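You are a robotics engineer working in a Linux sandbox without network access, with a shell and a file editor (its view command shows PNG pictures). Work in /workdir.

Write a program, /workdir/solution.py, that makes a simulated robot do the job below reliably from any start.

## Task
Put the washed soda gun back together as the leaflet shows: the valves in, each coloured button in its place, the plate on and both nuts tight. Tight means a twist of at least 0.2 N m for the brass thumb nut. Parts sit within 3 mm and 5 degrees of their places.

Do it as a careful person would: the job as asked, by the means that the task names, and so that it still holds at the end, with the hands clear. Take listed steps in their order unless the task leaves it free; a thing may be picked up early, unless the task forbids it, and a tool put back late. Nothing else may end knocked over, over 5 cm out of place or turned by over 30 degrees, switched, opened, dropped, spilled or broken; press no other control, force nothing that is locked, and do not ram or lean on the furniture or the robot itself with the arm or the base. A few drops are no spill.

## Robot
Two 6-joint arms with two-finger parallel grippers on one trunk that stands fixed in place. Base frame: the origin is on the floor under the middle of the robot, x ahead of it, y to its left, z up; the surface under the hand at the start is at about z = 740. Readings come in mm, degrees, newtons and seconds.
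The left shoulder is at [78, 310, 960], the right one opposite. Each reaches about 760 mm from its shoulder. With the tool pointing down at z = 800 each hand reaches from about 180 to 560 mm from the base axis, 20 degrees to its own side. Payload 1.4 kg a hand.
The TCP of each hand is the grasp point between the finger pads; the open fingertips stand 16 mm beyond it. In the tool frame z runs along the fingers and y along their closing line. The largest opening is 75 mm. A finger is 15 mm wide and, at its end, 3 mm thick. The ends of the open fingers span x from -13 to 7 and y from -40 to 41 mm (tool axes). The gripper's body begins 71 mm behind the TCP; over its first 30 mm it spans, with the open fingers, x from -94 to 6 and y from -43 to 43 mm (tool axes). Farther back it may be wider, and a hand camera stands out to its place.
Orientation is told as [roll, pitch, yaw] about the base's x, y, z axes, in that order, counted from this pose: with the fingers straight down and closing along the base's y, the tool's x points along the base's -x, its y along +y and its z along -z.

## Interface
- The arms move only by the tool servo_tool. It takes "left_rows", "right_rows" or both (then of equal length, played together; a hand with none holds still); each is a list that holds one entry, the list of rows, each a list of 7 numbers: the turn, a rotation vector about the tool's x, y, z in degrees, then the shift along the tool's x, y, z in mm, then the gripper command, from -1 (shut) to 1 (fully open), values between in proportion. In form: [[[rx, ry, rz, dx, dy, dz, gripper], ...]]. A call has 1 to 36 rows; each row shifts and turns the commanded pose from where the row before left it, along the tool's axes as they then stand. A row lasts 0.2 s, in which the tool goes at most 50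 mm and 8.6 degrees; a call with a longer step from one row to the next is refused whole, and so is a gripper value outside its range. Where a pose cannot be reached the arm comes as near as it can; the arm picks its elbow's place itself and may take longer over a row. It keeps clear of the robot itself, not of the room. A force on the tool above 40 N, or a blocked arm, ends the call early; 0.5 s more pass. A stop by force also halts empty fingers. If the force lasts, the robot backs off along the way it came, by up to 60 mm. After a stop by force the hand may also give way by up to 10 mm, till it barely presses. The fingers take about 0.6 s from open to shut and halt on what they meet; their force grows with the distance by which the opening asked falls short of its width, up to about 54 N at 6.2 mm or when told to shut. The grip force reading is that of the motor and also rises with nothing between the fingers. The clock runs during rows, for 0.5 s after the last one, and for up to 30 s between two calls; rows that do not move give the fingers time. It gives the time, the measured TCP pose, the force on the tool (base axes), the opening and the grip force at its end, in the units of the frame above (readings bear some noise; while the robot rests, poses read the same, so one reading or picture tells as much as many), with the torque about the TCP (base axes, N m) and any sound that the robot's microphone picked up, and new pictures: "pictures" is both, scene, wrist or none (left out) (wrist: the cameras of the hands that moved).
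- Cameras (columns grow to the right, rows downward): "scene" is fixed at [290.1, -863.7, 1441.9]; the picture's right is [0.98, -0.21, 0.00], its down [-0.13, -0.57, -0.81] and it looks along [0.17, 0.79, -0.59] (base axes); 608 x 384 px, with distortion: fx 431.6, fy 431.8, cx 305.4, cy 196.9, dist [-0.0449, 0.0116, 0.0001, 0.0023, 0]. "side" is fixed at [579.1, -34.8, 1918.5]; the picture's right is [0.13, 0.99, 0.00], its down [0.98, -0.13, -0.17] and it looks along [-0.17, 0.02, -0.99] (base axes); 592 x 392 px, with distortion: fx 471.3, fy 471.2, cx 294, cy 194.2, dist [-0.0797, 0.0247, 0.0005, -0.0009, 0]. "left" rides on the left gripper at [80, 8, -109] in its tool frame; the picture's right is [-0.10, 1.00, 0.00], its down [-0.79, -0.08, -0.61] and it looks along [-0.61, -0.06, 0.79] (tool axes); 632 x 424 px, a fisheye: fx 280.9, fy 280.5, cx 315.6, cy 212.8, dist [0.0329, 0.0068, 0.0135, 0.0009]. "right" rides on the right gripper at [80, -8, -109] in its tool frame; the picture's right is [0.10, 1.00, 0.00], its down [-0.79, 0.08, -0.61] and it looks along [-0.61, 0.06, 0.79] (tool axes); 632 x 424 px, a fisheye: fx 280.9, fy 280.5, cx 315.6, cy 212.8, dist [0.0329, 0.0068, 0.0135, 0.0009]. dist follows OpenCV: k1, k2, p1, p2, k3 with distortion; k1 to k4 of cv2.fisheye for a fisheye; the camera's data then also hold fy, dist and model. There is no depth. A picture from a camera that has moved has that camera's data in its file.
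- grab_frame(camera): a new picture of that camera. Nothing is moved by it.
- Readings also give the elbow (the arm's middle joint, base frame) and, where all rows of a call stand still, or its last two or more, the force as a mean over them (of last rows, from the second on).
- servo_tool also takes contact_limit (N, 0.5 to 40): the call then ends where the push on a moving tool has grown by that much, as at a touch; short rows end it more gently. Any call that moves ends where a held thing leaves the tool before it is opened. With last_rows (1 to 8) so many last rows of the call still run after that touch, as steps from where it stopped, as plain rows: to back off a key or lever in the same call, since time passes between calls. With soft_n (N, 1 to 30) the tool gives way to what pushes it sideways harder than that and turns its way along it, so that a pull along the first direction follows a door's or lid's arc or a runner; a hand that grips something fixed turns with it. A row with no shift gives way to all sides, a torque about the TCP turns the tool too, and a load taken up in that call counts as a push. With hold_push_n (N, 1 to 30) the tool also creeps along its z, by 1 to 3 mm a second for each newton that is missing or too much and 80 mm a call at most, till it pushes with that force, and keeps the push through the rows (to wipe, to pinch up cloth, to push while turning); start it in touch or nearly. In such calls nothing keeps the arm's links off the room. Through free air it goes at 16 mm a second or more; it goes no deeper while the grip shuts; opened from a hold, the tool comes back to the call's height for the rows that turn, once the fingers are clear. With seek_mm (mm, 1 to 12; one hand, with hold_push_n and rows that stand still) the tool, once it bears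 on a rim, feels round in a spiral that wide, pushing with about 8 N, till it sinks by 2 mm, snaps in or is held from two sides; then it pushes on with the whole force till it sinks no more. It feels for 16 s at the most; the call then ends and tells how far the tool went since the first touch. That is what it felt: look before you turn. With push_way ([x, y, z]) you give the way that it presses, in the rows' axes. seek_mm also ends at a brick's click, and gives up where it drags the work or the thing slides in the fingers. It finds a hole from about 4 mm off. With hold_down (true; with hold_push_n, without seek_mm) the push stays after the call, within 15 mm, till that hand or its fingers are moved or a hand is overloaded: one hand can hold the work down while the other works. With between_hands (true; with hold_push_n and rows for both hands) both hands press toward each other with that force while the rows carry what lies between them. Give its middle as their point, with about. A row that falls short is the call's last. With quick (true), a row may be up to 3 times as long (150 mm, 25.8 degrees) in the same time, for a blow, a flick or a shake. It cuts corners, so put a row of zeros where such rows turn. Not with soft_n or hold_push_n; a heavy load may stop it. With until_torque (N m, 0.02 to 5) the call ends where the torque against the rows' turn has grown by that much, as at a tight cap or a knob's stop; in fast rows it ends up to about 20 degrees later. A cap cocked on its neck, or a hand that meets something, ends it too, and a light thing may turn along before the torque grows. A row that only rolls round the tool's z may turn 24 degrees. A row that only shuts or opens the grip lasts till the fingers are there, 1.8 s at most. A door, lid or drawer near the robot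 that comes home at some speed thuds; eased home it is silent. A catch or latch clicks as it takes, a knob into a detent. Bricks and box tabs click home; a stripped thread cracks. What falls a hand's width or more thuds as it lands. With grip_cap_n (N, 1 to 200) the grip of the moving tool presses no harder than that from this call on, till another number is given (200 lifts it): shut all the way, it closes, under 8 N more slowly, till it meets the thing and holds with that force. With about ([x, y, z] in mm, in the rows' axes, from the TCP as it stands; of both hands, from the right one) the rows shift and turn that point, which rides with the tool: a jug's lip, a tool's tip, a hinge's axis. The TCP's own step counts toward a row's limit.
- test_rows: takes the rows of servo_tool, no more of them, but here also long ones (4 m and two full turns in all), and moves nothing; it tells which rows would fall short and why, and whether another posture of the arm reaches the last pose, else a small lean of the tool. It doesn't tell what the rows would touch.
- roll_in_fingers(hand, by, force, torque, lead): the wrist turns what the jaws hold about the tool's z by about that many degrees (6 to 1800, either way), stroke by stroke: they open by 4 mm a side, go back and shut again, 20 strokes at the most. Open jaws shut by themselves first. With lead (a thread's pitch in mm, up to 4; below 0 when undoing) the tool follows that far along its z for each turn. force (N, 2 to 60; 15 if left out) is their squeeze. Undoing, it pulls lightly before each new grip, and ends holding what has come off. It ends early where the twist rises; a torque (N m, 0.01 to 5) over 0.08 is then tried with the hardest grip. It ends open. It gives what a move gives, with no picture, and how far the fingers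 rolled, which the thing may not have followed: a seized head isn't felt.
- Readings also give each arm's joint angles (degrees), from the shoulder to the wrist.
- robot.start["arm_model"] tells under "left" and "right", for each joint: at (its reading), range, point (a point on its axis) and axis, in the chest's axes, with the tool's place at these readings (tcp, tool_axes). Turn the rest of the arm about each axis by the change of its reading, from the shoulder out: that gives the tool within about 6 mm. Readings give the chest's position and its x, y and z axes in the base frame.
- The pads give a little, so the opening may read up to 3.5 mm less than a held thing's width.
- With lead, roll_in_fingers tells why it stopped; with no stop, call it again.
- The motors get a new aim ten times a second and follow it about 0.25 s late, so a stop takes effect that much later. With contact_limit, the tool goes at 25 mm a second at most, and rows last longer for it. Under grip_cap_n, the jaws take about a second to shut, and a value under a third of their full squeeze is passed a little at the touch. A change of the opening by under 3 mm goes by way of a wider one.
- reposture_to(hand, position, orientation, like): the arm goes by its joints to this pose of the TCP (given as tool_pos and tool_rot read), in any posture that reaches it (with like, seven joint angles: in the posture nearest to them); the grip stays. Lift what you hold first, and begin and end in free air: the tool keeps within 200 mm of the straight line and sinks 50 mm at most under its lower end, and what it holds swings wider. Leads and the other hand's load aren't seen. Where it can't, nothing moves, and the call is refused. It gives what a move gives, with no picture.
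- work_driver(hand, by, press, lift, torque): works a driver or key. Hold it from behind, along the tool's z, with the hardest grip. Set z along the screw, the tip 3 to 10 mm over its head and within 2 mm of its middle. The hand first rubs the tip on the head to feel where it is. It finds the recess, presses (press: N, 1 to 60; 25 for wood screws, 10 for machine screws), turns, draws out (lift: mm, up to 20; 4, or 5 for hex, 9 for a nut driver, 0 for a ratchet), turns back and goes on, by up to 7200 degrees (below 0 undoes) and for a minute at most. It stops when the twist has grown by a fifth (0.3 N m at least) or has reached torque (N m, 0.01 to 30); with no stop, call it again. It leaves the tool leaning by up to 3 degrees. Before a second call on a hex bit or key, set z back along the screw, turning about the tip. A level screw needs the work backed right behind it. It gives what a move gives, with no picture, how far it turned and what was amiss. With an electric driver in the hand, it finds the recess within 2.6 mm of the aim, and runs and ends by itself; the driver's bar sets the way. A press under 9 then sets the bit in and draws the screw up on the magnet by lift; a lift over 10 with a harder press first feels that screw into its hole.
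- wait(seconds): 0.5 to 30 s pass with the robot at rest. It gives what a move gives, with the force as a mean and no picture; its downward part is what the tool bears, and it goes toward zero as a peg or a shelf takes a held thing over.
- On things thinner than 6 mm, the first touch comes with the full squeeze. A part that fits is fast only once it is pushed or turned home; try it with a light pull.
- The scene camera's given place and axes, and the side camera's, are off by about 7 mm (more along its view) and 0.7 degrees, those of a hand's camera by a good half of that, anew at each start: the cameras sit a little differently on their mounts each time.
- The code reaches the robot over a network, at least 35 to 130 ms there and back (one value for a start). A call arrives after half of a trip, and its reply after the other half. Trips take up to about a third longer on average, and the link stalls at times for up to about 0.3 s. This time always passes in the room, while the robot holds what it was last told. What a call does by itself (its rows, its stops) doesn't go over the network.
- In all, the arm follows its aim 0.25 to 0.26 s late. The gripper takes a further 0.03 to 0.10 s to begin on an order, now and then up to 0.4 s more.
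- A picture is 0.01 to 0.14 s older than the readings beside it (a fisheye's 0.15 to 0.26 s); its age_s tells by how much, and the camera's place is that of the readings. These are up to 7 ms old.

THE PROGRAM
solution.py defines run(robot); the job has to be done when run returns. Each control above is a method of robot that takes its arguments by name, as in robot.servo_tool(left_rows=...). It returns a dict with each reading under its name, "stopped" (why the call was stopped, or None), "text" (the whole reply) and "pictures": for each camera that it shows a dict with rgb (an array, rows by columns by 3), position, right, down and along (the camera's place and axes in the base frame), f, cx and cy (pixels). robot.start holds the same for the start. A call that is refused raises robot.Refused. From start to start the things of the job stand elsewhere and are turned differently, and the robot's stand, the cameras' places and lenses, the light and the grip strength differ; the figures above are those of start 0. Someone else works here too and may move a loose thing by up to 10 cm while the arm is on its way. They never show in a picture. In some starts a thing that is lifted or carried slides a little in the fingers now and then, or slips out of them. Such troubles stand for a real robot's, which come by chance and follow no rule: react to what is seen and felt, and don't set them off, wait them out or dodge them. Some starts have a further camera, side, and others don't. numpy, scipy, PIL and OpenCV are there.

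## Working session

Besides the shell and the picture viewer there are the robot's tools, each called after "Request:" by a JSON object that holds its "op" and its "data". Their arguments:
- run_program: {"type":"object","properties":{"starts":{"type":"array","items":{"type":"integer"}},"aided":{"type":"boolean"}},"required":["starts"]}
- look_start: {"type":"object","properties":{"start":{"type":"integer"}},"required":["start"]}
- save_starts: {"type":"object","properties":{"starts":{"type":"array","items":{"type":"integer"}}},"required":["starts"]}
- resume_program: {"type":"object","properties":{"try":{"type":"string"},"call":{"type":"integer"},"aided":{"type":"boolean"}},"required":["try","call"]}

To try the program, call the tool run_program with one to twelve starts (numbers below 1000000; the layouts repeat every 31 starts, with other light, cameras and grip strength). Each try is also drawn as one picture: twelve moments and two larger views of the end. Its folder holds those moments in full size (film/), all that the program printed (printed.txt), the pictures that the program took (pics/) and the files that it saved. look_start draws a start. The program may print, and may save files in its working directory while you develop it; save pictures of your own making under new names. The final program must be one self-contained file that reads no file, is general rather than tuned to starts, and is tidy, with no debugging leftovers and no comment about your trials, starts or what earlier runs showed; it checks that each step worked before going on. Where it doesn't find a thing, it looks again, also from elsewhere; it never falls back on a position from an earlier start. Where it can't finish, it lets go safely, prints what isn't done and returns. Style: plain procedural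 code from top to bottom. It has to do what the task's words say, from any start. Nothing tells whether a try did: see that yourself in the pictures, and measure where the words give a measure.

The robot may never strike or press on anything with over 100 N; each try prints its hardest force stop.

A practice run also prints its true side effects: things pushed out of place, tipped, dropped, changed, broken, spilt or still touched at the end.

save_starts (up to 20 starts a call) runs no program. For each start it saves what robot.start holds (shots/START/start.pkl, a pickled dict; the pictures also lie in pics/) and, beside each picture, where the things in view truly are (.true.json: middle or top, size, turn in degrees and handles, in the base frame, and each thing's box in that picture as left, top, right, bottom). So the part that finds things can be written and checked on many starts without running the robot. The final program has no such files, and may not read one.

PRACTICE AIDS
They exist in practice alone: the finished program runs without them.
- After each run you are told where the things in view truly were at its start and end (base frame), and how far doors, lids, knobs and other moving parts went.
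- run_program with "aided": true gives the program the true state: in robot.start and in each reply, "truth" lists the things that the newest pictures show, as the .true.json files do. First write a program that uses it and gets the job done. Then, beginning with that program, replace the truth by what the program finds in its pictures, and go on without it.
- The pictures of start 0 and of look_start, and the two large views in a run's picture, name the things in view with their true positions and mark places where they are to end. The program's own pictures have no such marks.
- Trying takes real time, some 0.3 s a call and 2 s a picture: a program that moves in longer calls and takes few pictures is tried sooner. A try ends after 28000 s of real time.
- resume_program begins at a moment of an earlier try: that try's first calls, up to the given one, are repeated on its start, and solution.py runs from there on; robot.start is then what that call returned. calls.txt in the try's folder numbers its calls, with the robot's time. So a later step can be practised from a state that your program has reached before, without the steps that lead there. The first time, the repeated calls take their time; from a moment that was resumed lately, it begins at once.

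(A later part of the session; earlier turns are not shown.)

```bash
cd /workdir; cat src/d_*.py
```

```text
# ---------------------------------------------------------------- moving the arms

# Friction holds each joint this far behind its command; a small swing to one side first makes that repeatable.
PLAY = np.array([0.2, 0.6, 0.45, 0.35, 0.25, 0.3])
UNSTICK = np.array([0.9, -2.5, -1.2, 1.2, 1.5, 1.5])
PARKED = {'left': np.array([20.0, 5, 90, 82, 0, 0]), 'right': np.array([-25.0, 5, 90, 82, 0, 0])}
ROBOT = new_thing('robot', 900 * Z, np.eye(3))
RISE = 30.0
# An arm that is held much farther than this from its command counts as blocked.
STRETCH = 74.0


def hand_balls(hand, width):
    """The hand as balls in its tool frame: middle, radius and the margin that each should keep."""
    heights = np.array([16.5, 11, 5, -2, -10, -20, -32, -46, -60])
    back, inner, outer = [np.interp(heights, FINGER[:, 0], FINGER[:, k]) for k in (1, 2, 3)]
    balls = [(x, side * (width / 2 + y), z, 0, 1.5 + 0.3 * (16.5 - z))
             for z, far, *ys in zip(heights, back, inner, outer) for side in (1, -1)
             for x in np.linspace(far, FINGER_FRONT, 3) for y in (ys if z > 0 else ys[1:])]
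    balls += [(x, y, -86, 15, 22) for x in (-79, -43, -7) for y in (-32, 0, 32)]
    balls += [(-44, 0, z, 36, 22) for z in (-125, -166, -240)]
    return np.array(balls + [(40, 0, -112, 16, 22), (86, 8 if hand == 'left' else -8, -117, 24, 22)])


def obstacles(without=()):
    things = [ROBOT, job.wall, job.board, job.leaflet, job.gun, *job.gun['riders'], *job.loose]
    return [thing for thing in things if not any(thing is one for one in without)]


def crowding(balls, p, R, things, floor=TABLE):
    """How hemmed in the hand is at these poses: 0 in the open, 1 where it touches."""
    points = p[:, None] + balls[:, :3] @ R.swapaxes(1, 2)
    gaps = points[..., 2] - floor
    for thing in things:
        near = length(points - thing['p']) < RADIUS[thing['kind']] + balls[:, 3:].sum(1)
        wary = 4 * any(thing is part for part in job.loose)
        gaps[near] = np.minimum(gaps[near], distance_to(thing, points[near]) - wary)
    return np.maximum(1 - (gaps - balls[:, 3]) / balls[:, 4], 0).max(1)


def joints_of(hand):
    joints = read_joints(job.reply, hand)
    return joints + joint_errors(hand, joints)


def commanded(hand):
    return job.command[hand] + joint_errors(hand, job.command[hand])


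def joints_for(hand, p, R, force=None, at=(0, 0, 0)):
    """Joint angles for a pose; with a force, those at which the soft joints exert it there at a point of the tool."""
    joints = joints_at(hand, p, R)[0]
    if force is None:
        return joints
    nearby, axes = tool_pose(hand, joints + 0.1 * np.eye(6))
    levers = (nearby + axes @ at - p - R @ at) / np.radians(0.1) / 1000
    strain = levers @ force / STIFFNESS
    return joints + strain * min(1, STRETCH / (length(strain @ (nearby - p)) / 0.1 + 1))


def rows_through(hand, corners):
    """Rows that take the arm through these joint angles, rounded as the robot takes them, and where they end."""
    steps, rows = [], []
    for a, b in zip(corners, corners[1:]):
        p, R = arm_pose(np.linspace(a, b, 11))
        pace = max(length(np.diff(p, axis=0)).max() / 40, length(turn_of(R[:-1].swapaxes(1, 2) @ R[1:])).max() / 8)
        steps += list(np.linspace(a, b, int(10 * pace) + 2)[1:])
    at, axes = arm_pose(corners[0])
    for p, R in zip(*arm_pose(np.array(steps))):
        spin, shift = turn_of(axes.T @ R).round(2), ((p - at) @ axes).round(1)
        at, axes = at + axes @ shift, axes @ turn(spin)
        rows.append([*spin.tolist(), *shift.tolist(), job.width[hand] / 37.5 - 1])
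    return rows, arm_joints(at, axes)[0]


def take_command(hand):
    """Rows count from the commanded pose, which is known only once it has been given outright."""
    job.command[hand], job.lag[hand] = read_joints(job.reply, hand), np.zeros(3)
    position, orientation, like = (list(job.reply[hand + key]) for key in ('_tool_pos', '_tool_rot', '_joint angles'))
    try:
        job.reply = job.robot.reposture_to(hand=hand, position=position, orientation=orientation, like=like)
    except job.robot.Refused as refusal:
        print('the %s arm keeps its last command: %s' % (hand, refusal))
    said(hand, job.command[hand], 0, 'take command')  #DEV


def follow(hand, path, width=None, picture=False):
    """Takes the arm through these joint angles; returns a view from where it ends if asked to."""
    job.hand, job.width[hand] = hand, job.width[hand] if width is None else float(np.clip(width, 0, 75))
    path = np.vstack([*path] + [path[-1]] * picture)
    rows, end = rows_through(hand, np.vstack([job.command[hand], path - joint_errors(hand, path - joint_errors(hand, path))]))
    for first in range(0, len(rows), 36):
        pictures = 'wrist' if picture and first + 36 >= len(rows) else 'none'
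        try:
            job.reply = job.robot.servo_tool(**{hand + '_rows': [rows[first:first + 36]]}, pictures=pictures)
            stopped = job.reply['stopped'] or next((key for key in job.reply if 'out of reach' in key), None)
        except job.robot.Refused as refusal:
            stopped = str(refusal)
        said(hand, path[-1], len(rows), stopped)  #DEV
        if stopped:
            take_command(hand)
            raise Trouble(stopped)
    job.command[hand] = end
    return new_view(hand, job.reply) if picture else None


def pose_of(hand):
    return dict(zip('pR', tool_pose(hand, joints_of(hand))))


def set_opening(hand, width):
    follow(hand, [commanded(hand)] * 2, width)


def route(hand, goal):
    """The way to these joint angles that keeps best clear of everything, the load included."""
    balls = hand_balls(hand, job.width[hand])
    if job.held:
        ends = SOLIDS[job.held['kind']][:, 4].max() * np.array([-X, 0 * X, X])
        balls = np.vstack([balls, np.c_[place_on(job.grip, ends), [[30 if job.held is job.plate else 15, 0]] * 3]])
    balls[:, 4] = 35
    things, start, best = obstacles(), commanded(hand), (np.inf, None)
    higher = [[end - [0, rise, 0, 0, 0, 0] for rise in (0, 8, 18)] + [np.r_[end[0], PARKED[hand][1:4], end[4:]]]
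              for end in (start, goal)]

    def cost(a, b):
        steps = np.linspace(a, b, int(np.abs(b - a)[:3].max() / 1.5 + np.abs(b - a)[3:].max() / 6) + 2)
        p, R = tool_pose(hand, steps)
        return (0.02 + crowding(balls, p, R, things, BOARD + 25) ** 4)[1:].sum()

    for first in higher[0]:
        for second in higher[1]:
            total = cost(start, first) + cost(second, goal)
            total += cost(first, second) if total < best[0] else 0
            best = (total, [first, second, goal]) if total < best[0] else best
    return best[1]


def park(hand):
    if np.abs(commanded(hand) - PARKED[hand]).max() > 8:
        follow(hand, route(hand, PARKED[hand]))


def travel(hand, p, R, width=None):
    """Brings the hand to a pose in free air, with the other one out of its way; returns the view from there."""
    park(HANDS[1 - HANDS.index(hand)])
    return follow(hand, route(hand, joints_for(hand, p, R)), width, picture=True)


def line(hand, a, b, R, step, force=None, at=(0, 0, 0)):
    return [joints_for(hand, p, R, force, at) for p in np.linspace(a, b, int(length(b - a) / step) + 2)[1:]]


def descent(hand, p, R, rise=RISE):
    """A way down to a pose on which each joint ends by moving the same way every time, and so lags alike."""
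    p = p + job.lag[hand]
    path = np.array([joints_for(hand, p + rise * Z, R)] + line(hand, p + rise * Z, p, R, 7.6))
    path[:, 1] -= np.linspace(1, 0, len(path)) * max(0, path[0, 1] - path[-1, 1] + 2.5)
    return list(np.vstack([path[0], [path[0] + UNSTICK] * 2, path[0], path]) - np.sign(UNSTICK) * PLAY)


def learn_lag(hand, miss):
    job.lag[hand] = np.clip(job.lag[hand] + 0.35 * np.clip(miss, -4, 4), -6, 6)


def lower(hand, p, R, leeway=1.5, rise=RISE):
    """Comes down to a pose in free air, anew till the arm is within the leeway of its height."""
    for _ in range(4):
        follow(hand, descent(hand, p, R, rise))
        miss = p - pose_of(hand)['p']
        trace('lower miss', miss, 'had', job.lag[hand])  #DEV
        learn_lag(hand, miss)
        if abs(miss[2]) < leeway and length(miss[:2]) < leeway + 1:
            break


def look(hand):
    """Eases the joints, so that none is about to slip, and takes a picture."""
    return follow(hand, [joints_of(hand)], picture=True)


def lift(hand, height, picture=True):
    """Goes straight up, or by the shoulder alone where the arm cannot; returns the view from there."""
    path = [joints_of(hand)]
    p, R = tool_pose(hand, path[0])
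    for rise in np.linspace(0, height, int(height / 8) + 2)[1:]:
        joints, room = joints_at(hand, p + rise * Z, R)
        path.append(joints if room > 6 else path[-1] - [0, 1.2, 0, 0, 0, 0])
    return follow(hand, [joints + 1.5 * PLAY * np.clip(path[-1] - path[0], -1, 1) for joints in path[1:]], picture=picture)


def look_at(point, distance, earlier=()):
    """Takes a picture of a point from about this far, and from another side than the earlier ones."""
    best = np.inf, None
    heading, lean, up, far = combinations(np.arange(-120, 121, 20), (-15, 5, 25, 45), (0, 18), distance * np.array([1, 1.25, 1.6]))
    R = attitude(heading, lean)
    sight = rotated(R, about(Y, up - 18) @ Z)
    eyes = point - far[:, None] * sight
    cost = 2 * far / distance + ((angle_between(sight, -Z) - 38) / 30) ** 2 + up / 90
    cost += 9 * np.any([hidden_by(thing, eyes, point + offset) for thing in (job.gun, job.leaflet)
                        for offset in (-6 * Z, 12 * X, -12 * X, 12 * Y, -12 * Y)], axis=0)
    for view in earlier:
        cost += 1.5 * np.exp(-(angle_between(sight, point - view['eye']) / 25) ** 2)
    for hand in HANDS:
        p = eyes - R @ job.mount[hand]['p']
        joints, room = joints_at(hand, p, R)
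        total = np.where(room > 8, cost + np.abs(joints - commanded(hand)).max(1) / 150, np.inf)
        balls = hand_balls(hand, 8)
        balls[:, 4] = 30
        total[room > 8] += 30 * crowding(balls, p[room > 8], R[room > 8], obstacles(), BOARD + 15) ** 2
        best = (total.min(), (hand, p[total.argmin()], R[total.argmin()])) if total.min() < best[0] else best
    return travel(*best[1], 8) if best[0] < 22 else None
```

```bash
cd /workdir; cat src/e_*.py
```

```text
# ---------------------------------------------------------------- planning grips

# Where each thing is gripped: height on its axis, how far the fingertips pass that, and its width there.
HOLDS = {'valve': (9.5, 3.5, 12), 'button': (3, 5, 17), 'nut': (5, 6, 25), 'plate': (0, 4, 58)}
FLANGE_HOLD, STUD_HOLD = (-7.7, 5, 21), (16, 8, 6)
# Height of each part's middle over the gun's top when it is put on, and how far it slides in on the way there.
SEATING = {'valve': (-3, 16.5), 'button': (10, 8.5), 'plate': (6.5, 19), 'nut': (26, 8)}
# How far from upright each part may be let go and still stand.
STEADY = {'valve': 3, 'button': 18, 'nut': 7, 'plate': 3}
LEANS = np.arange(-40, 51, 5.0)


def pad_point(lean, depth):
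    """The point amid the pads that is this much higher than their lowest corner."""
    down = about(Y, lean) @ Z
    tip = np.multiply.outer(1.5 + lean / 10, X) + 16.5 * Z
    lowest = np.maximum(down @ [FINGER_FRONT, 0, 16.5], down @ [-3.5, 0, 16.5])
    return tip + (lowest - (tip * down).sum(-1) - depth)[..., None] * down


def pose_costs(hand, p, R, width, things, headroom=40):
    """How awkward each of these poses is to come down to; infinite where it cannot be done."""
    room = np.minimum(joints_at(hand, p, R)[1], joints_at(hand, p + headroom * Z, R)[1])
    costs, fine = np.full(len(p), np.inf), np.flatnonzero(room > 3)
    balls = hand_balls(hand, width)
    for rise in (0, RISE / 2, RISE):
        crowd = crowding(balls, p[fine] + rise * Z, R[fine], things)
        costs[fine] = np.where(crowd < 0.72, (costs[fine] if rise else 8 / room[fine]) + crowd ** 2, np.inf)
        fine = fine[crowd < 0.72]
    return costs


def grip_poses(part, heading, lean):
    """For hands that point these ways: the tool's poses, the part's axis once the jaws have squared it, and its width."""
    kind, R = part['kind'], attitude(heading, lean)
    height, depth, width = FLANGE_HOLD if kind == 'button' and tilt_of(part) > 135 else HOLDS[kind]
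    axis = part['R'][:, 2] @ R
    endwise = np.abs(axis[..., 1:2]) > 0.8
    contact = part['p'] + height * part['R'][:, 2] * ~endwise
    depth = np.minimum(depth, contact[..., 2] - ground_at(part['p']) - 1.8) if kind != 'plate' else depth
    squared = unit(axis * np.where(endwise, Y, X + Z))
    width = np.where(endwise[..., 0], np.ptp(SOLIDS[kind][:, 2:4]), width)
    return contact - rotated(R, pad_point(lean, depth)), R, squared, width


def mishaps(hand, p, R, middle, things):
    """The cost of grips that would pinch a neighbour of the part, or in which the gun hides it from the camera."""
    neighbours = [thing for thing in things if any(thing is part for part in job.loose)]
    costs = np.where(crowding(hand_balls(hand, 0), p, R, neighbours, 0) < 0.72, 0, np.inf)
    if any(thing is job.gun for thing in things):
        eyes = p + R @ job.mount[hand]['p']
        costs += 10 * np.any([hidden_by(job.gun, eyes + rise * Z, middle + offset) for rise in (0, 40)
                              for offset in 9 * axes_at(90, 90)], axis=0)
    return costs


def ways_to_hold(hand, part, things):
    """All grips that this hand can take on a loose part, the handiest first."""
    plate = part['kind'] == 'plate'
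    heading, lean = combinations(bearing(part['R'][:, 0 if plate else 2]) + np.arange(0, 360, 180 if plate else 10), LEANS)
    p, R, axis, width = grip_poses(part, heading, lean)
    askew = angle_between(rotated(R, axis), part['R'][:, 2])
    opening = np.minimum(width + 12 + askew / 2, 75)
    costs = np.full(len(p), np.inf)
    for wide in np.unique(np.ceil(opening[askew < 22] / 4) * 4):
        alike = (askew < 22) & (np.ceil(opening / 4) * 4 == wide)
        costs[alike] = pose_costs(hand, p[alike], R[alike], wide, things)
    costs += (askew / 12) ** 2 + (joints_at(hand, p, R)[0][:, 5] / 90) ** 2 + np.abs(axis[:, 1])
    fine = costs < np.inf
    costs[fine] += mishaps(hand, p[fine], R[fine], part['p'], things)
    return [dict(hand=hand, heading=heading[k], lean=lean[k], p=p[k], R=R[k], axis=axis[k], width=width[k],
                 opening=opening[k], middle=(part['p'] - p[k]) @ R[k], cost=costs[k])
            for k in np.argsort(costs) if costs[k] < np.inf]


def distinct_grips(part):
    """The handiest grip of each hand for each way in which the part can sit in the fingers."""
    grips = {}
    for hand in HANDS:
        for grip in ways_to_hold(hand, part, obstacles([part])):
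            along = grip['R'][:, 0] @ part['R'][:, 2] > 0 and tilt_of(part) > 15
            grips.setdefault((hand, grip['lean'], along, round(grip['axis'][1])), grip)
    return list(grips.values())


def seated(seat):
    """A part as it stands when it has been put on this seat."""
    return new_thing(seat['kind'], place_on(job.gun, seat['place'] + SEATING[seat['kind']][0] * Z), job.gun['R'])


def ways_to_seat(grip, part, seat):
    """Tool axes that bring a gripped part to its seat on the gun, with their costs."""
    lean = np.degrees(np.arctan2(-grip['axis'][0], -grip['axis'][2]))
    if abs(grip['axis'][1]) > 0.5 or not -20 <= lean <= 32:
        return np.eye(3)[None], np.array([np.inf])
    R = job.gun['R'] @ attitude(np.arange(0, 360, 180 if part['kind'] == 'plate' else 10), lean)
    p = seated(seat)['p'] - R @ grip['middle']
    costs = pose_costs(grip['hand'], p, R, grip['width'] + 5, obstacles([part]), SEATING[part['kind']][1] + 45)
    return R, costs + ((lean - 8) / 14) ** 2 + (joints_at(grip['hand'], p, R)[0][:, 5] / 90) ** 2


def plan_seating(part, seat):
    """The best way to take a part straight to its seat, as its cost, the grip and the tool's axes there."""
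    best = np.inf, None, None
    for grip in distinct_grips(part):
        R, costs = ways_to_seat(grip, part, seat)
        if grip['cost'] + costs.min() < best[0]:
            best = grip['cost'] + costs.min(), grip, R[costs.argmin()]
    return best


def from_shoulders(points):
    return np.array([length((points - SHOULDER[hand])[..., :2]) for hand in HANDS])


def free_spots(part, shunned):
    """Places to set a part down, with their costs: flat, in the open and near a hand that also reaches the gun."""
    x, y = combinations(np.arange(300, 520, 20.0), np.arange(-420, 420, 20.0))
    spots, size = np.c_[x, y, 0 * x + 780], RADIUS[part['kind']]
    grounds = np.array([ground_at(spots + (size + 12) * way) for way in axes_at(90, 45)])
    spots[:, 2] = ground_at(spots)
    gaps = [distance_to(one, spots + 10 * Z) for one in job.loose if one is not part]
    gaps += [distance_to(gun, spots + 10 * Z) - 45 for gun in [job.gun, *shunned]]
    gap = np.min(gaps, axis=0) - size
    reach = np.maximum(from_shoulders(spots) - 430, 0) + np.maximum(330 - from_shoulders(spots), 0)
    reach += 2 * np.maximum(from_shoulders(job.gun['p']) - 530, 0)[:, None] * (not shunned)
    costs = (reach.min(0) / 40) ** 2 + np.maximum(70 - gap, 0) / 20 + np.maximum(360 - x, 0) / 30 + 2 * (spots[:, 2] < BOARD - 3)
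    fine = (np.abs(grounds - spots[:, 2]).max(0) < 1) & (spots[:, 2] < BOARD + 3) & (gap > 15)
    fine &= (((spots - job.board['p']) @ job.board['R'])[:, 1] > -150) & (distance_to(job.board, spots) < 60)
    return spots[fine], costs[fine]


def can_be_raised(part, middles, axes):
    """Tells for places of a lying part whether a hand can take it so that it stands up when the hand leans the other way."""
    both = attitude(bearing(axes) + 180, 45), attitude(bearing(axes), -40)
    return np.any([np.maximum(*(pose_costs(hand, middles + 11 * Z, R, width, obstacles([part])) for width in (0, 40))) < 2.5
                   for hand in HANDS for R in both], axis=0)


def way_to_set_down(grip, part, upright, spots, spot_costs):
    """How to set a gripped part down on its foot or its side: the cost, the tool's axes and the place of the part."""
    kind, hand = part['kind'], grip['hand']
    tilts = angle_between(attitude(0, LEANS) @ grip['axis'], Z)
    amiss = tilts / STEADY[kind] if upright else np.abs(tilts - LYING_TILT.get(kind, np.inf)) / 28
    merit = 2 * amiss + (LEANS / 70) ** 2
    if amiss[merit.argmin()] > 1 or not len(spots):
        return np.inf, None, None
    handy = np.argsort(spot_costs + np.maximum(from_shoulders(spots)[HANDS.index(hand)] - 430, 0) / 40)[:80:3]
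    k, heading = combinations(handy, np.arange(-120, 121, 20))
    R = attitude(heading, LEANS[merit.argmin()] + 0 * heading)
    axes = R @ grip['axis']
    middles = spots[k] + resting_height(kind, axes[0]) * Z
    p = middles - R @ grip['middle']
    costs = pose_costs(hand, p + Z, R, grip['width'] + 14, obstacles([part]))
    costs += merit.min() + spot_costs[k] + (joints_at(hand, p, R)[0][:, 5] / 90) ** 2
    costs += 0 if upright else np.where(can_be_raised(part, middles, axes), 50, 70 if tilt_of(part) > 135 else np.inf)
    return costs.min(), R[costs.argmin()], middles[costs.argmin()]


def plan_relay(part, shunned=()):
    """The best grip to stand a part on a free spot or, failing that, to lay it there so that it can then be stood up."""
    spots, best = free_spots(part, shunned), (np.inf, None)
    grips = sorted(distinct_grips(part), key=lambda grip: grip['cost'])
    for upright in (True, False) if tilt_of(part) > 15 else (True,):
        for grip in grips:
            if grip['cost'] + 50 * (not upright) < best[0]:
                best = min(best, (grip['cost'] + way_to_set_down(grip, part, upright, *spots)[0], grip), key=lambda way: way[0])
    return best[1]


# ---------------------------------------------------------------- planning where the gun goes
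# The gun is too heavy to carry. Eased up by one stud it trails after the hand like a cart; places
# and directions on the table are complex numbers here.

TRAIL = {0: 140.0, 1: -70.0}


def flat(points):
    return points[..., 0] + 1j * points[..., 1]


def gap_to_gun(centre, way, points):
    """How far points on the table are from the gun's foot, for each of its poses."""
    local = (points - centre[..., None]) / way[..., None]
    return np.hypot(np.maximum(np.abs(local.real - 25) - 123, 0), np.maximum(np.abs(local.imag) - 45, 0))


def trailed(stud, pulls):
    """The gun's places and directions after each 10 mm by which a stud is drawn these ways."""
    start, end = flat(place_on(job.gun, [STUDS[stud], TRAIL[stud] * X]))
    centres, ways = [], []
    for step in range(25):
        head = start + 10 * step * pulls
        way = (end - head) / np.abs(end - head) * np.sign(TRAIL[stud])
        end = head + way * (TRAIL[stud] - STUDS[stud, 0])
        centres, ways = centres + [head - way * STUDS[stud, 0]], ways + [way]
    return np.array(centres), np.array(ways)


def on_board(centre, way):
    """The corners of the gun's foot in the board's axes, for each of its poses."""
    corners = centre[..., None] + way[..., None] * np.array([-98 + 45j, -98 - 45j, 148 + 45j, 148 - 45j])
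    return (corners - flat(job.board['p'])) / flat(job.board['R'][:, 0])


def overhang(centre, way):
    """How far each corner of the gun's foot is beyond the board's edge."""
    corners = on_board(centre, way)
    return np.maximum(np.abs(corners.real) - SOLIDS['board'][0, 4], np.abs(corners.imag) - SOLIDS['board'][0, 5])


def climbing(centres, ways):
    """Tells for each of the gun's poses on its way whether a foot is about to come up onto the board."""
    over = overhang(centres, ways)
    return ((over > -10) & (over < 45) & (np.gradient(over, axis=0) < -0.5) & (over[0] > 0)).any(-1)


def corridors(part):
    """Some ways to a part as if the gun were not there, each as the low balls of the hand: places and radii."""
    grips = [grip for hand in HANDS for grip in ways_to_hold(hand, part, obstacles([part, job.gun, *job.gun['riders']]))]
    found = []
    for grip in grips[::len(grips) // 12 + 1]:
        balls = hand_balls(grip['hand'], grip['opening'])[::-1]
        balls = np.vstack([balls[:13], balls[13::6]])
        low = place_on(grip, balls[:, :3])[:, 2] - balls[:, 3] < GUN_TOP + 25
        found.append((flat(place_on(grip, balls[low, :3])), balls[low, 3]))
    return found


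def gun_costs(centre, way, ways_in, plate_hands):
    """How unhandy the gun is at these poses for the hands, and how many of the ways to each part it bars."""
    reach = np.array([np.abs(centre - flat(SHOULDER[hand])) for hand in HANDS])
    for_plate = np.max([joints_at(hand, np.stack([centre.real, centre.imag, 0 * way.real + GUN_TOP + 75], -1),
                                  attitude(np.angle(way, deg=True) + flip, 15))[1] for hand in plate_hands for flip in (0, 180)], axis=0)
    cost = np.maximum(reach.min(0) - 470, 0) / 8 + np.maximum(reach.max(0) - 500, 0) / 25 + np.maximum(15 - for_plate, 0) / 2
    cost += 0.5 * (overhang(centre, way).max(-1) > 10) + 9 * (on_board(centre, way).imag.min(-1) < -150) + np.maximum(420 - centre.real, 0) / 10
    barred = [np.all([(gap_to_gun(centre, way, places) - radii).min(-1) < 10 for places, radii in ways], axis=0)
              if ways else centre != centre for ways in ways_in]
    return cost, np.stack(barred, -1)


def grips_on_stud(stud, shift):
    """The best hand and tool axes to draw a stud this far, with their cost."""
    heading, lean = combinations(np.arange(-90, 91, 15), np.arange(10, 51, 10.0))
    R, best = attitude(heading, lean), (np.inf, None, None)
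    p = place_on(job.gun, STUDS[stud] + STUD_HOLD[0] * Z) - rotated(R, pad_point(lean, STUD_HOLD[1]))
    for hand in HANDS:
        costs = pose_costs(hand, p, R, 22, obstacles()) + (lean / 30) ** 2 + (joints_at(hand, p, R)[0][:, 5] / 50) ** 2
        costs[np.minimum(joints_at(hand, p + shift, R)[1], joints_at(hand, p + 2 * RISE * Z, R)[1]) < 14] = np.inf
        best = (costs.min(), hand, (heading[costs.argmin()], lean[costs.argmin()])) if costs.min() < best[0] else best
    return best


def plan_drag():
    """The pull that makes the gun handiest, if one is worth it: stud, shift, the gun's poses and the parts in its way."""
    parts = [part for part in job.loose if part is not job.plate]
    ways_in = [corridors(part) for part in parts]
    plate_hands = [hand for hand in HANDS if any(job.plate is one for one in job.loose)
                   and any(0 <= grip['lean'] <= 25 for grip in ways_to_hold(hand, job.plate, [ROBOT, job.board]))] or HANDS
    fixed = [place_on(job.board, top_outline(solid, 15)[:, :3]) for solid in SOLIDS['board'][1:]]
    fixed += [place_on(part, top_outline(SOLIDS['plate'][0], 15)[:, :3]) for part in job.loose if part is job.plate]
    pulls, options = np.exp(1j * np.radians(np.arange(0, 360, 15))), []
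    for stud in (0, 1):
        centre, way = trailed(stud, pulls)
        cost, barred = gun_costs(centre, way, ways_in, plate_hands)
        gaps = gap_to_gun(centre, way, flat(np.array([part['p'] for part in parts]))) - [RADIUS[part['kind']] for part in parts]
        swept = np.logical_or.accumulate(gaps < np.minimum(gaps[0, 0] - 3, 15 + 12 * climbing(centre, way)[..., None]))
        now = cost[0, 0] + 8 * barred[0, 0].sum()
        cost += 8 * (barred & ~swept).sum(-1) + 0.7 * swept.sum(-1) + 1.5 + 0.7 * stud + np.arange(25)[:, None] / 25
        gaps = gap_to_gun(centre, way, flat(np.vstack(fixed)))
        cost[np.logical_or.accumulate((gaps < np.minimum(gaps[0, 0] - 1, 18)).any(-1)) | (swept & barred[0, 0]).any(-1)] = np.inf
        cost[:2] = cost[:, (pulls / way[0]).real * np.sign(TRAIL[stud]) > 0.3] = np.inf
        options += [(cost[k, i], stud, 10 * k * np.array([pulls[i].real, pulls[i].imag, 0]), centre[:k + 1, i], way[:k + 1, i], swept[k, i])
                    for k, i in zip(*np.nonzero(cost < now - job.drags - 3 * len(job.gun['riders'])))]
    trace('gun cost', now, 'barred', barred[0, 0].sum(), 'options', len(options))  #DEV
    for cost, stud, shift, centres, ways, swept in sorted(options, key=lambda option: option[0])[:150]:
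        if grips_on_stud(stud, shift)[0] < np.inf:
            poses = [new_thing('gun', [c.real, c.imag, GUN_TOP], about(Z, np.angle(w, deg=True))) for c, w in zip(centres, ways)]
            trace('drag', cost, stud, shift, 'to', poses[-1]['p'], bearing(poses[-1]['R'][:, 0]), 'blockers', swept.sum())  #DEV
            return stud, shift, poses[::-2], [part for part, hit in zip(parts, swept) if hit]
    return None
```

```bash
cd /workdir; sed -n 1,380p src/f_*.py
```

```text
# ---------------------------------------------------------------- getting to know the table

# Where the left hand first looks from: x, y, z, heading, lean. The right hand does so mirrored.
SURVEY = [(290, 330, 980, 0, 5), (440, 330, 970, 0, 12), (450, 100, 970, -20, 12), (300, 100, 980, -20, 5)]
# Each colour as red over green, green over blue and brightness, all as logarithms.
HUES = {'blue': (-0.54, -0.46, -0.24), 'brown': (0.45, 0.26, -0.74), 'yellow': (0.22, 1.11, -0.37),
        'green': (-0.78, 0.60, -0.43), 'red': (1.18, 0.02, -0.18), 'orange': (0.64, 0.80, -0.06)}
EVERYWHERE, ATTEMPTS = 1000, 7
ATTEMPTS = 3  #DEV
# A nut runs down this many degrees, 1 mm a turn, and is taken to be tight at this twist in N m.
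THREAD, TIGHT = 2160, 0.4


def begin(robot):
    job.robot, job.reply, job.hand, job.held, job.grip, job.loose = robot, robot.start, 'left', None, None, []
    job.errors, job.lag = {hand: np.zeros((2, 6)) for hand in HANDS}, {}
    job.command, job.width, job.mount, job.drags, job.overviews = {}, {}, {}, 0, 0
    # Till they have been found, the large things are kept far under the floor.
    job.board, job.plate, job.gun, job.leaflet, job.wall = (new_thing(kind, -5000 * Z, np.eye(3))
                                                            for kind in ('board', 'plate', 'gun', 'leaflet', 'wall'))
    for hand in HANDS:
        (p, R), picture = arm_pose(read_joints(robot.start, hand)), robot.start['pictures'][hand]
        axes = turn(turn_of(np.array([picture['right'], picture['down'], picture['along']]).T))
        job.mount[hand] = dict(p=(picture['position'] - SHOULDER[hand] - p) @ R, R=R.T @ axes)
        job.width[hand] = min(75, robot.start[hand + '_width'])
        take_command(hand)


def overview(hand):
    """Views of the hand's half of the table from high up, from somewhat elsewhere each time."""
    side, aside = np.sign(SHOULDER[hand][1]), (0, 1, -1)[job.overviews // 2 % 3]
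    job.overviews += 1
    views = [follow(hand, [joints_for(hand, np.array([x, side * (y + 40 * aside), z]), attitude(side * (heading + 15 * aside), lean))],
                    8, picture=True) for x, y, z, heading, lean in SURVEY]
    follow(hand, [PARKED[hand]])
    return views


def calibrate(views, reaches):
    doubts = [[30, 30, 0.1, 0.05, 0.05, 8], [5, 5, 0.5, 0.2, 0.2, 5], [5, 5, 3, 2, 2, 5]]
    shares = adjust(views, [job.board, job.plate, job.gun], doubts, reaches, calibrate=True)
    trace('calibrate', shares, 'gun', job.gun['p'], bearing(job.gun['R'][:, 0]), *[e.ravel() for e in job.errors.values()])  #DEV
    return shares


def survey():
    """Looks the table over with both hands, finds everything on it and calibrates arms and cameras on the large things."""
    views, boards, job.overviews = [], [], job.overviews + job.overviews % 2
    for hand in HANDS:
        follow(hand, [PARKED[hand]])
    for hand in HANDS:
        own = overview(hand)
        find_mount(hand, own + [new_view(hand, job.robot.start)])
        boards.append(find_board(hand, own))
        views += own
    job.board = max(boards, key=lambda found: found[1])[0]
    for hand, (board, _) in zip(HANDS, boards):
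        job.errors[hand][1, 0] += np.clip(job.board['p'][0] - board['p'][0], -30, 30)
    for view in views:
        aim(view)
    adjust(views, [job.board], [30, 30, 0.1, 0.05, 0.05, 8], (20, 14, 10, 7, 5, 4, 3), calibrate=True)
    job.plate, job.gun = locate('plate', views, BOARD + 14, 2.5), locate('gun', views, GUN_TOP, 2.0)
    fit_gun(views, [])
    if calibrate(views, (4, 3, 2, 2, 1.5)).min() < 0.3:
        raise Trouble('board, plate and gun are not all in sight')
    job.leaflet, job.loose, job.focus = find_leaflet(views), [job.plate], job.gun['p']
    job.wall = new_thing('wall', place_on(job.board, -790 * X), job.board['R'])
    look_round(views, likely_spots([study(view) for view in views], job.board['p'], EVERYWHERE), job.board['p'], EVERYWHERE, 12)
    calibrate(views, (14, 10, 7, 5, 4, 3, 2, 2, 1.5))
    fit_gun(views, [])
    calibrate(views, (5, 4, 3, 2, 2, 1.5))
    find_parts(views, job.board['p'], EVERYWHERE)


def fit_gun(views, guesses):
    """Fits the gun, with all that is on it, from where it was and from these guesses, each also end for end and a port off."""
    fitted, shares = [], []
    for guess in [job.gun] + guesses:
        for angle, slide in zip(*combinations((0, 180), (0, -28, 28))):
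            gun = dict(job.gun, riders=[dict(rider) for rider in job.gun['riders']])
            shift_thing(gun, place_on(guess, slide * X) - gun['p'], guess['R'] @ about(Z, angle) @ gun['R'].T)
            share = adjust(views, [gun], [8, 8, 2, 1.2, 1.2, 6], (12, 8, 5, 3, 2))[0]
            ends = adjust(views, [new_thing('gun ends', gun['p'], gun['R'])], [1, 1, 1, 0.3, 0.3, 0.5], (3, 2), [gun])[0]
            fitted, shares = fitted + [gun], shares + [share + 0.5 * ends]
    best = fitted[int(np.argmax(shares))]
    shift_thing(job.gun, best['p'] - job.gun['p'], best['R'] @ job.gun['R'].T)
    trace('fit gun', np.array(shares), job.gun['p'], bearing(job.gun['R'][:, 0]), true_near(views[-1], 'gun', job.gun['p']))  #DEV


def look_round(views, spots, centre, radius, count):
    """Adds close views of what has been seen least round a place, above all of these spots."""
    grid = table_grid(30.0).reshape(-1, 3)
    grid = grid[(length((grid - centre)[:, :2]) < radius) & may_hold_part(grid)]
    points = np.vstack([grid, *spots])
    worth = np.r_[0.15 * np.exp(-distance_to(job.board, grid) / 50), 8 / (8 + np.arange(len(spots)))]
    apart = length(points[:, None] - points)
    seen = sum((sight_weights(view, points) ** 2 for view in views), 0 * worth)
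    for _ in range(count if len(points) else 0):
        need = worth * np.exp(-2 * seen)
        k = (need * (np.exp(-(apart / 90) ** 2) @ need)).argmax()
        view = look_at(points[k], 185, [view for view in views if sight_weights(view, points[k:k + 1])[0] > 0.5])
        trace('look round', points[k], need[k], view and (view['hand'], length(view['eye'] - points[k])))  #DEV
        seen += 0.5 * np.exp(-(apart[k] / 40) ** 2) + (sight_weights(view, points) ** 2 if view else 0)
        views += [view] if view else []


def find_parts(views, centre, radius):
    """Finds the lacking parts round a place; while any still lack, it looks again and is content with less."""
    for least in (0.45, 0.4, 0.33):
        spots = gather(views, centre, radius, least)
        if not lacking():
            return
        look_round(views, spots, centre, radius, 4)
    gather(views, centre, radius, FAINT)
    gather(views, job.gun['p'], 130, 0.4, GUN_TOP + 15 - BOARD)


def looks_at(point, distance):
    views = []
    for _ in range(2):
        views += filter(None, [look_at(point, distance, views)])
    if not views:
        raise Trouble('there is no good place to look from')
    return views


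def refind_gun():
    views = looks_at(job.gun['p'] + 30 * Z, 210)
    fit_gun(views, [locate('gun', views, GUN_TOP, 2.0)])
    refind_board(views + [view for view in [look_at(place_on(job.board, RACK_HOLES.mean(0)), 230)] if view])
    return views


def refind_board(views):
    """The board lies loose and may have slid, with all that stands on it."""
    board, doubts, reaches = dict(job.board), [15, 15, 0.1, 0.05, 0.05, 2], (40, 28, 20, 14, 10, 7, 4, 3)
    share = adjust(views, [board], doubts, reaches, [job.gun])[0]
    if share < 0.25:
        park(job.hand)
        views = overview('left') + overview('right')
        board = locate('board', views, BOARD, 8)
        share = adjust(views, [board], doubts, reaches, [job.gun])[0]
    trace('board moved', board['p'] - job.board['p'], turn_of(board['R'] @ job.board['R'].T), share, len(views))  #DEV
    if share > 0.25 and length(board['p'] - job.board['p']) > 7:
        job.board['riders'] = [part for part in job.loose if ground_at(part['p']) > BOARD - 3]
        shift_thing(job.board, board['p'] - job.board['p'], board['R'] @ job.board['R'].T)
        job.board['riders'] = []


def refind_plate():
    views = looks_at(job.plate['p'] + 10 * Z, 260)
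    guesses = [locate('plate', views, top, 2.5) for top in (BOARD + 14, BOARD + 5, TABLE + 5, GUN_TOP + 22)]
    shares = [adjust(views, [guess], [5, 5, 3, 4, 4, 5], (7, 5, 3, 2, 1.5), [job.gun])[0] for guess in guesses]
    job.plate.update(guesses[int(np.argmax(shares))])
    trace('refind plate', shares, job.plate['p'], tilt_of(job.plate))  #DEV


def loose(kind):
    return [part for part in job.loose if part['kind'] == kind]


def forget(part):
    job.loose = [one for one in job.loose if one is not part]


def part_on(seat):
    return next((part for part in job.gun['riders'] if part['seat'] is seat), None)


def parts_for(seat):
    """The loose parts that suit a seat; the buttons are first shared out among the open colours as fits best."""
    parts = loose(seat['kind'])
    if seat['kind'] != 'button':
        return parts
    colours = [one['colour'] for one in SEATS if 'colour' in one and not part_on(one)]
    misfit = np.array([[length((part['hue'] - HUES[name]) / [0.1, 0.12, 0.35]) for part in parts] for name in colours])
    rows, columns = linear_sum_assignment(misfit.reshape(len(colours), -1) ** 2)
    return [parts[k] for row, k in zip(rows, columns)
            if colours[row] == seat['colour'] and (len(parts) == len(colours) or misfit[row, k] < 2.5)]


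# ---------------------------------------------------------------- keeping things in sight

def sight_part(view, part, span):
    """Fits a resting part in a close view; tells whether it is there and as the plan took it to be."""
    if part is job.plate:
        found = dict(part)
        there = adjust([view], [found], [span, span, 1, 0.5, 0.5, 3], np.geomspace(1.5 * span, 1.5, 8), obstacles([part]))[0] > 0.4
        trace('plate', found['p'], there, true_near(view, 'plate', part['p']))  #DEV
    else:
        views, others = [study(view)], [job.board, job.gun]
        for other in job.loose:
            if 0 < length(other['p'] - part['p']) < 60 and other is not job.plate:
                blot_out(views, other)
        turns = np.arange(-4 * span, 4 * span + 1, span) if 15 < tilt_of(part) < 165 else [0]
        found = polish(views, best_match(views, [dict(part, R=about(Z, a) @ part['R']) for a in turns], span, 1, others), others)
        reverse = best_match(views, [dict(found, R=swing(Z, -found['R'][:, 2]))], 5, 1, others)
        trace('sight', found['kind'], found['p'], 'moved', found['p'] - part['p'], 'tilt', tilt_of(found), found['score'], 'reverse', reverse['score'], true_near(view, part['kind'], part['p']))  #DEV
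        there = found['score'] > max(FAINT, reverse['score'] - 0.03)
        # A glancing view tells little of the part's distance.
        sight = unit(part['p'] - view['eye'])
        found['p'] = found['p'] - sight * [1, 1, 0] * ((found['p'] - part['p']) @ sight) * max(0, 1 - (sight[2] / 0.35) ** 2)
    if there:
        part.update(found)
    return there


def sight_gun(view):
    """Fits the gun in a close view; where the plate in the hand covers it, the little that shows only trims its place."""
    was = job.gun['p']  #DEV
    held = [job.held] if job.held else []
    if job.held is job.plate and length((job.plate['p'] - job.gun['p'])[:2]) < 25:
        share = adjust([view], [job.gun], [0.7, 0.7, 0.4, 0.1, 0.1, 0.25], (3, 2.5, 2, 1.5), held)[0]
        trace('gun under plate', job.gun['p'] - was, share)  #DEV
        return
    share = adjust([view], [job.gun], [4, 4, 2, 0.7, 0.7, 2], (14, 10, 7, 5, 3.5, 2.5, 2, 1.5), held)[0]
    trace('gun', job.gun['p'], 'moved', job.gun['p'] - was, 'tilt', tilt_of(job.gun), share)  #DEV
    if share < 0.2:
        raise Trouble('the gun is not where it was')


def carry_with(pose):
    job.held.update(p=place_on(pose, job.grip['p']), R=pose['R'] @ job.grip['R'])


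def note_grip(pose):
    job.grip.update(p=(job.held['p'] - pose['p']) @ pose['R'], R=pose['R'].T @ job.held['R'])


def sight_held(view, search=False):
    """Fits the part in the fingers; a search in free air also finds one that has slid or swung there."""
    part, across = job.held, view['R'][:, 1]
    was, share = job.grip['p'], 0  #DEV
    if view['width'] < 4:
        raise Trouble('the %s has left the fingers' % part['kind'])
    carry_with(view)
    if part is job.plate:
        guesses = [dict(part, R=about(across, a) @ part['R']) for a in (0, -6, 6, -13, 13, -22, 22)]
        shares = [adjust([view], [one], [3, 1, 3, 1, 4, 1], (10, 6, 4, 2.5, 1.5), [job.gun], axes=view['R'])[0] for one in guesses]
        part.update(guesses[int(np.argmax(shares))])
        share = max(shares)  #DEV
    else:
        if search:
            search_held(view, across)
        adjust([view], [part], [0.5, 0.3, 0.5, 0.5, 0.8 + search, 0.5], (2, 1.5), [job.gun], axes=view['R'])
    note_grip(view)
    trace('held', job.grip['p'], 'axis', job.grip['R'][:, 2], 'moved', job.grip['p'] - was, share, 'at', part['p'], true_near(view, part['kind'], part['p']))  #DEV


def search_held(view, across):
    """A picture does not tell the part's distance, so one that has moved since it was first seen is taken to have sunk."""
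    part, views = job.held, [study(view)]
    plane = unit(np.cross(across, part['p'] - view['eye'])), 0.1 * across
    here = best_match(views, [part], 1 if 'seen' in job.grip else 3, 0.5, plane=plane)
    moved = best_match(views, [dict(part, R=about(across, a) @ part['R']) for a in (0, -10, 10, -20, 20, -35, 35)],
                       9, 0.6, plane=(Z if 'seen' in job.grip else plane[0], plane[1]))
    trace('held scores', here['score'], moved['score'], length(moved['p'] - part['p']), length(turn_of(moved['R'] @ part['R'].T)))  #DEV
    part.update(moved if moved['score'] > max(0.3, here['score'] + 0.15) else here)
    job.grip['seen'] = True


def presence(views, part, seat):
    """How clearly views show a part on a seat: over 0 if it is there, under 0 if it is not."""
    gun = dict(job.gun, riders=[one for one in job.gun['riders'] if one is not part])
    if seat['kind'] == 'plate':
        return adjust(views, [dict(part)], 0.2, (2, 1.5), [gun])[0] - 0.5
    score = best_match([study(view) for view in views], [part], 1.5, 0.75, [gun, *gun['riders']])['score']
    if seat['kind'] == 'valve':
        return score + 0.15 - adjust(views, [new_thing('port', place_on(gun, seat['place']), gun['R'])], 0.4, (2, 1.5), [gun])[0]
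    return score - 0.08


# ---------------------------------------------------------------- handling

def centre_jaws(hand, shift):
    """Moves the jaws sideways by rolling the wrist, which follows small steps best."""
    goal, short = joints_of(hand)[5] + shift / np.radians(WRIST_TO_TCP[0]), 0
    for _ in range(4):
        before, short = short, goal - joints_of(hand)[5]
        if abs(short) < 0.5:
            break
        start = commanded(hand)[5] if before * short > 0 else goal - short + np.sign(short) * PLAY[5]
        follow(hand, [np.r_[commanded(hand)[:5], start + short]])


def shut_on(hand, width):
    set_opening(hand, 0)
    if not width - 4.5 < job.reply[hand + '_width'] < width + 3:
        raise Trouble('the fingers did not shut on the thing as they should')


def take(part, grip):
    """Grips a loose part and lifts it, unless a closer look shows that this grip will not do; tells whether it did."""
    hand, facing = grip['hand'], 0 if part is job.plate else 2
    offset, job.focus = grip['heading'] - bearing(part['R'][:, facing]), part['p']
    if not sight_part(travel(hand, grip['p'] + 40 * Z, grip['R'], grip['opening']), part, 12):
        raise Trouble('a %s is not where it was' % part['kind'])
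    for _ in range(4):
        heading = offset + bearing(part['R'][:, facing]) if part is job.plate or 15 < tilt_of(part) < 165 else grip['heading']
        p, R, axis, width = grip_poses(part, heading, grip['lean'])
        if (joints_at(hand, p + RISE * Z, R)[1] < 1 or joints_at(hand, p, R)[1] < 2
                or crowding(hand_balls(hand, grip['opening']), p[None], R[None], obstacles([part])) > 0.95):
            trace('REPLAN')  #DEV
            lift(hand, 35, False)
            return False
        lower(hand, p, R)
        view = look(hand)
        sight_part(view, part, 5)
        miss = grip_poses(part, heading, grip['lean'])[0] - view['p']
        trace('take miss', miss)  #DEV
        if abs(miss[2]) < 2 and length(miss[:2]) < 3:
            break
    centre_jaws(hand, miss @ view['R'][:, 1])
    shut_on(hand, width)
    forget(part)
    pose, sign = pose_of(hand), np.sign(part['R'][:, 1] @ R[:, 1])
    R = np.array([np.cross(sign * Y, axis), sign * Y, axis]).T if part is job.plate else swing(Z, axis)
    job.held, job.grip = part, dict(hand=hand, p=(part['p'] - pose['p']) @ pose['R'] * [1, 0, 1], R=R, width=width,
                                    origin=(pose['R'], part['p']))
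    sight_held(lift(hand, 35), True)
    return True


def let_go(gap):
    """Opens the fingers this far on each side and lifts the hand off; returns the view from there."""
    hand, width = job.grip['hand'], job.grip['width']
    job.held = job.grip = None
    follow(hand, [joints_of(hand)] * 2, width + 2 * gap)
    return lift(hand, 35)


def set_down(shunned=()):
    """Sets the held part down on a free spot, upright if it can be, or else where it was taken from."""
    part, hand = job.held, job.grip['hand']
    grip, spots = dict(job.grip, axis=job.grip['R'][:, 2], middle=job.grip['p']), free_spots(part, shunned)
    cost, R, place = min((way_to_set_down(grip, part, upright, *spots) for upright in (True, False)), key=lambda way: way[0])
    R, place = (R, place) if cost < np.inf else job.grip['origin']
    trace('set down', cost, place, angle_between(R @ grip['axis'], Z))  #DEV
    travel(hand, place - R @ job.grip['p'] + 45 * Z, R)
    axis = R @ job.grip['R'][:, 2]
    if angle_between(axis, Z) < STEADY[part['kind']] + 3:
        R, axis = swing(axis, Z) @ R, Z
    p = np.r_[place[:2], ground_at(place) + resting_height(part['kind'], axis)] - R @ job.grip['p']
    lower(hand, p + 8 * Z, R, 2.5)
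    follow(hand, descent(hand, p - 2 * Z, R) + [joints_for(hand, p + job.lag[hand] - 2 * Z, R, -push * Z) for push in (1, 2.5, 2.5)])
    carry_with(pose_of(hand))
    if part is not job.plate:
        rests = Z if angle_between(axis, Z) < 25 else about(Z, bearing(axis)) @ about(Y, LYING_TILT[part['kind']]) @ Z
        part.update(part_at(part['kind'], part['p'], rests, ground_at(place)))
    job.loose.append(part)
    if not sight_part(let_go(7), part, 12):
        raise Trouble('a %s has not stayed as it was set down' % part['kind'])


def relay(part, shunned=()):
    """Brings a part to where it is handier; tells whether it did."""
    grip, job.focus = plan_relay(part, shunned), part['p']
    if not grip:
        raise Trouble('a %s is out of reach' % part['kind'])
    trace('RELAY', part['kind'], part['p'], tilt_of(part), grip['hand'], grip['heading'], grip['lean'])  #DEV
    if not take(part, grip):
        return False
    set_down(shunned)
    return True


def squared(R):
    """Tool axes near these with which the held part stands as it must on the gun."""
    up = job.gun['R'][:, 2]
    R = swing(R @ job.grip['R'][:, 2], up) @ R
    twist = (bearing(R @ job.grip['R'][:, 0] @ job.gun['R']) + 90) % 180 - 90 if job.held is job.plate else 0
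    return about(up, -twist) @ R


def off_seat(seat):
    """Looks at gun and held part; returns how far the part's foot is from where it belongs, and the line of sight to it."""
    view = look(job.grip['hand'])
    sight_held(view)
```

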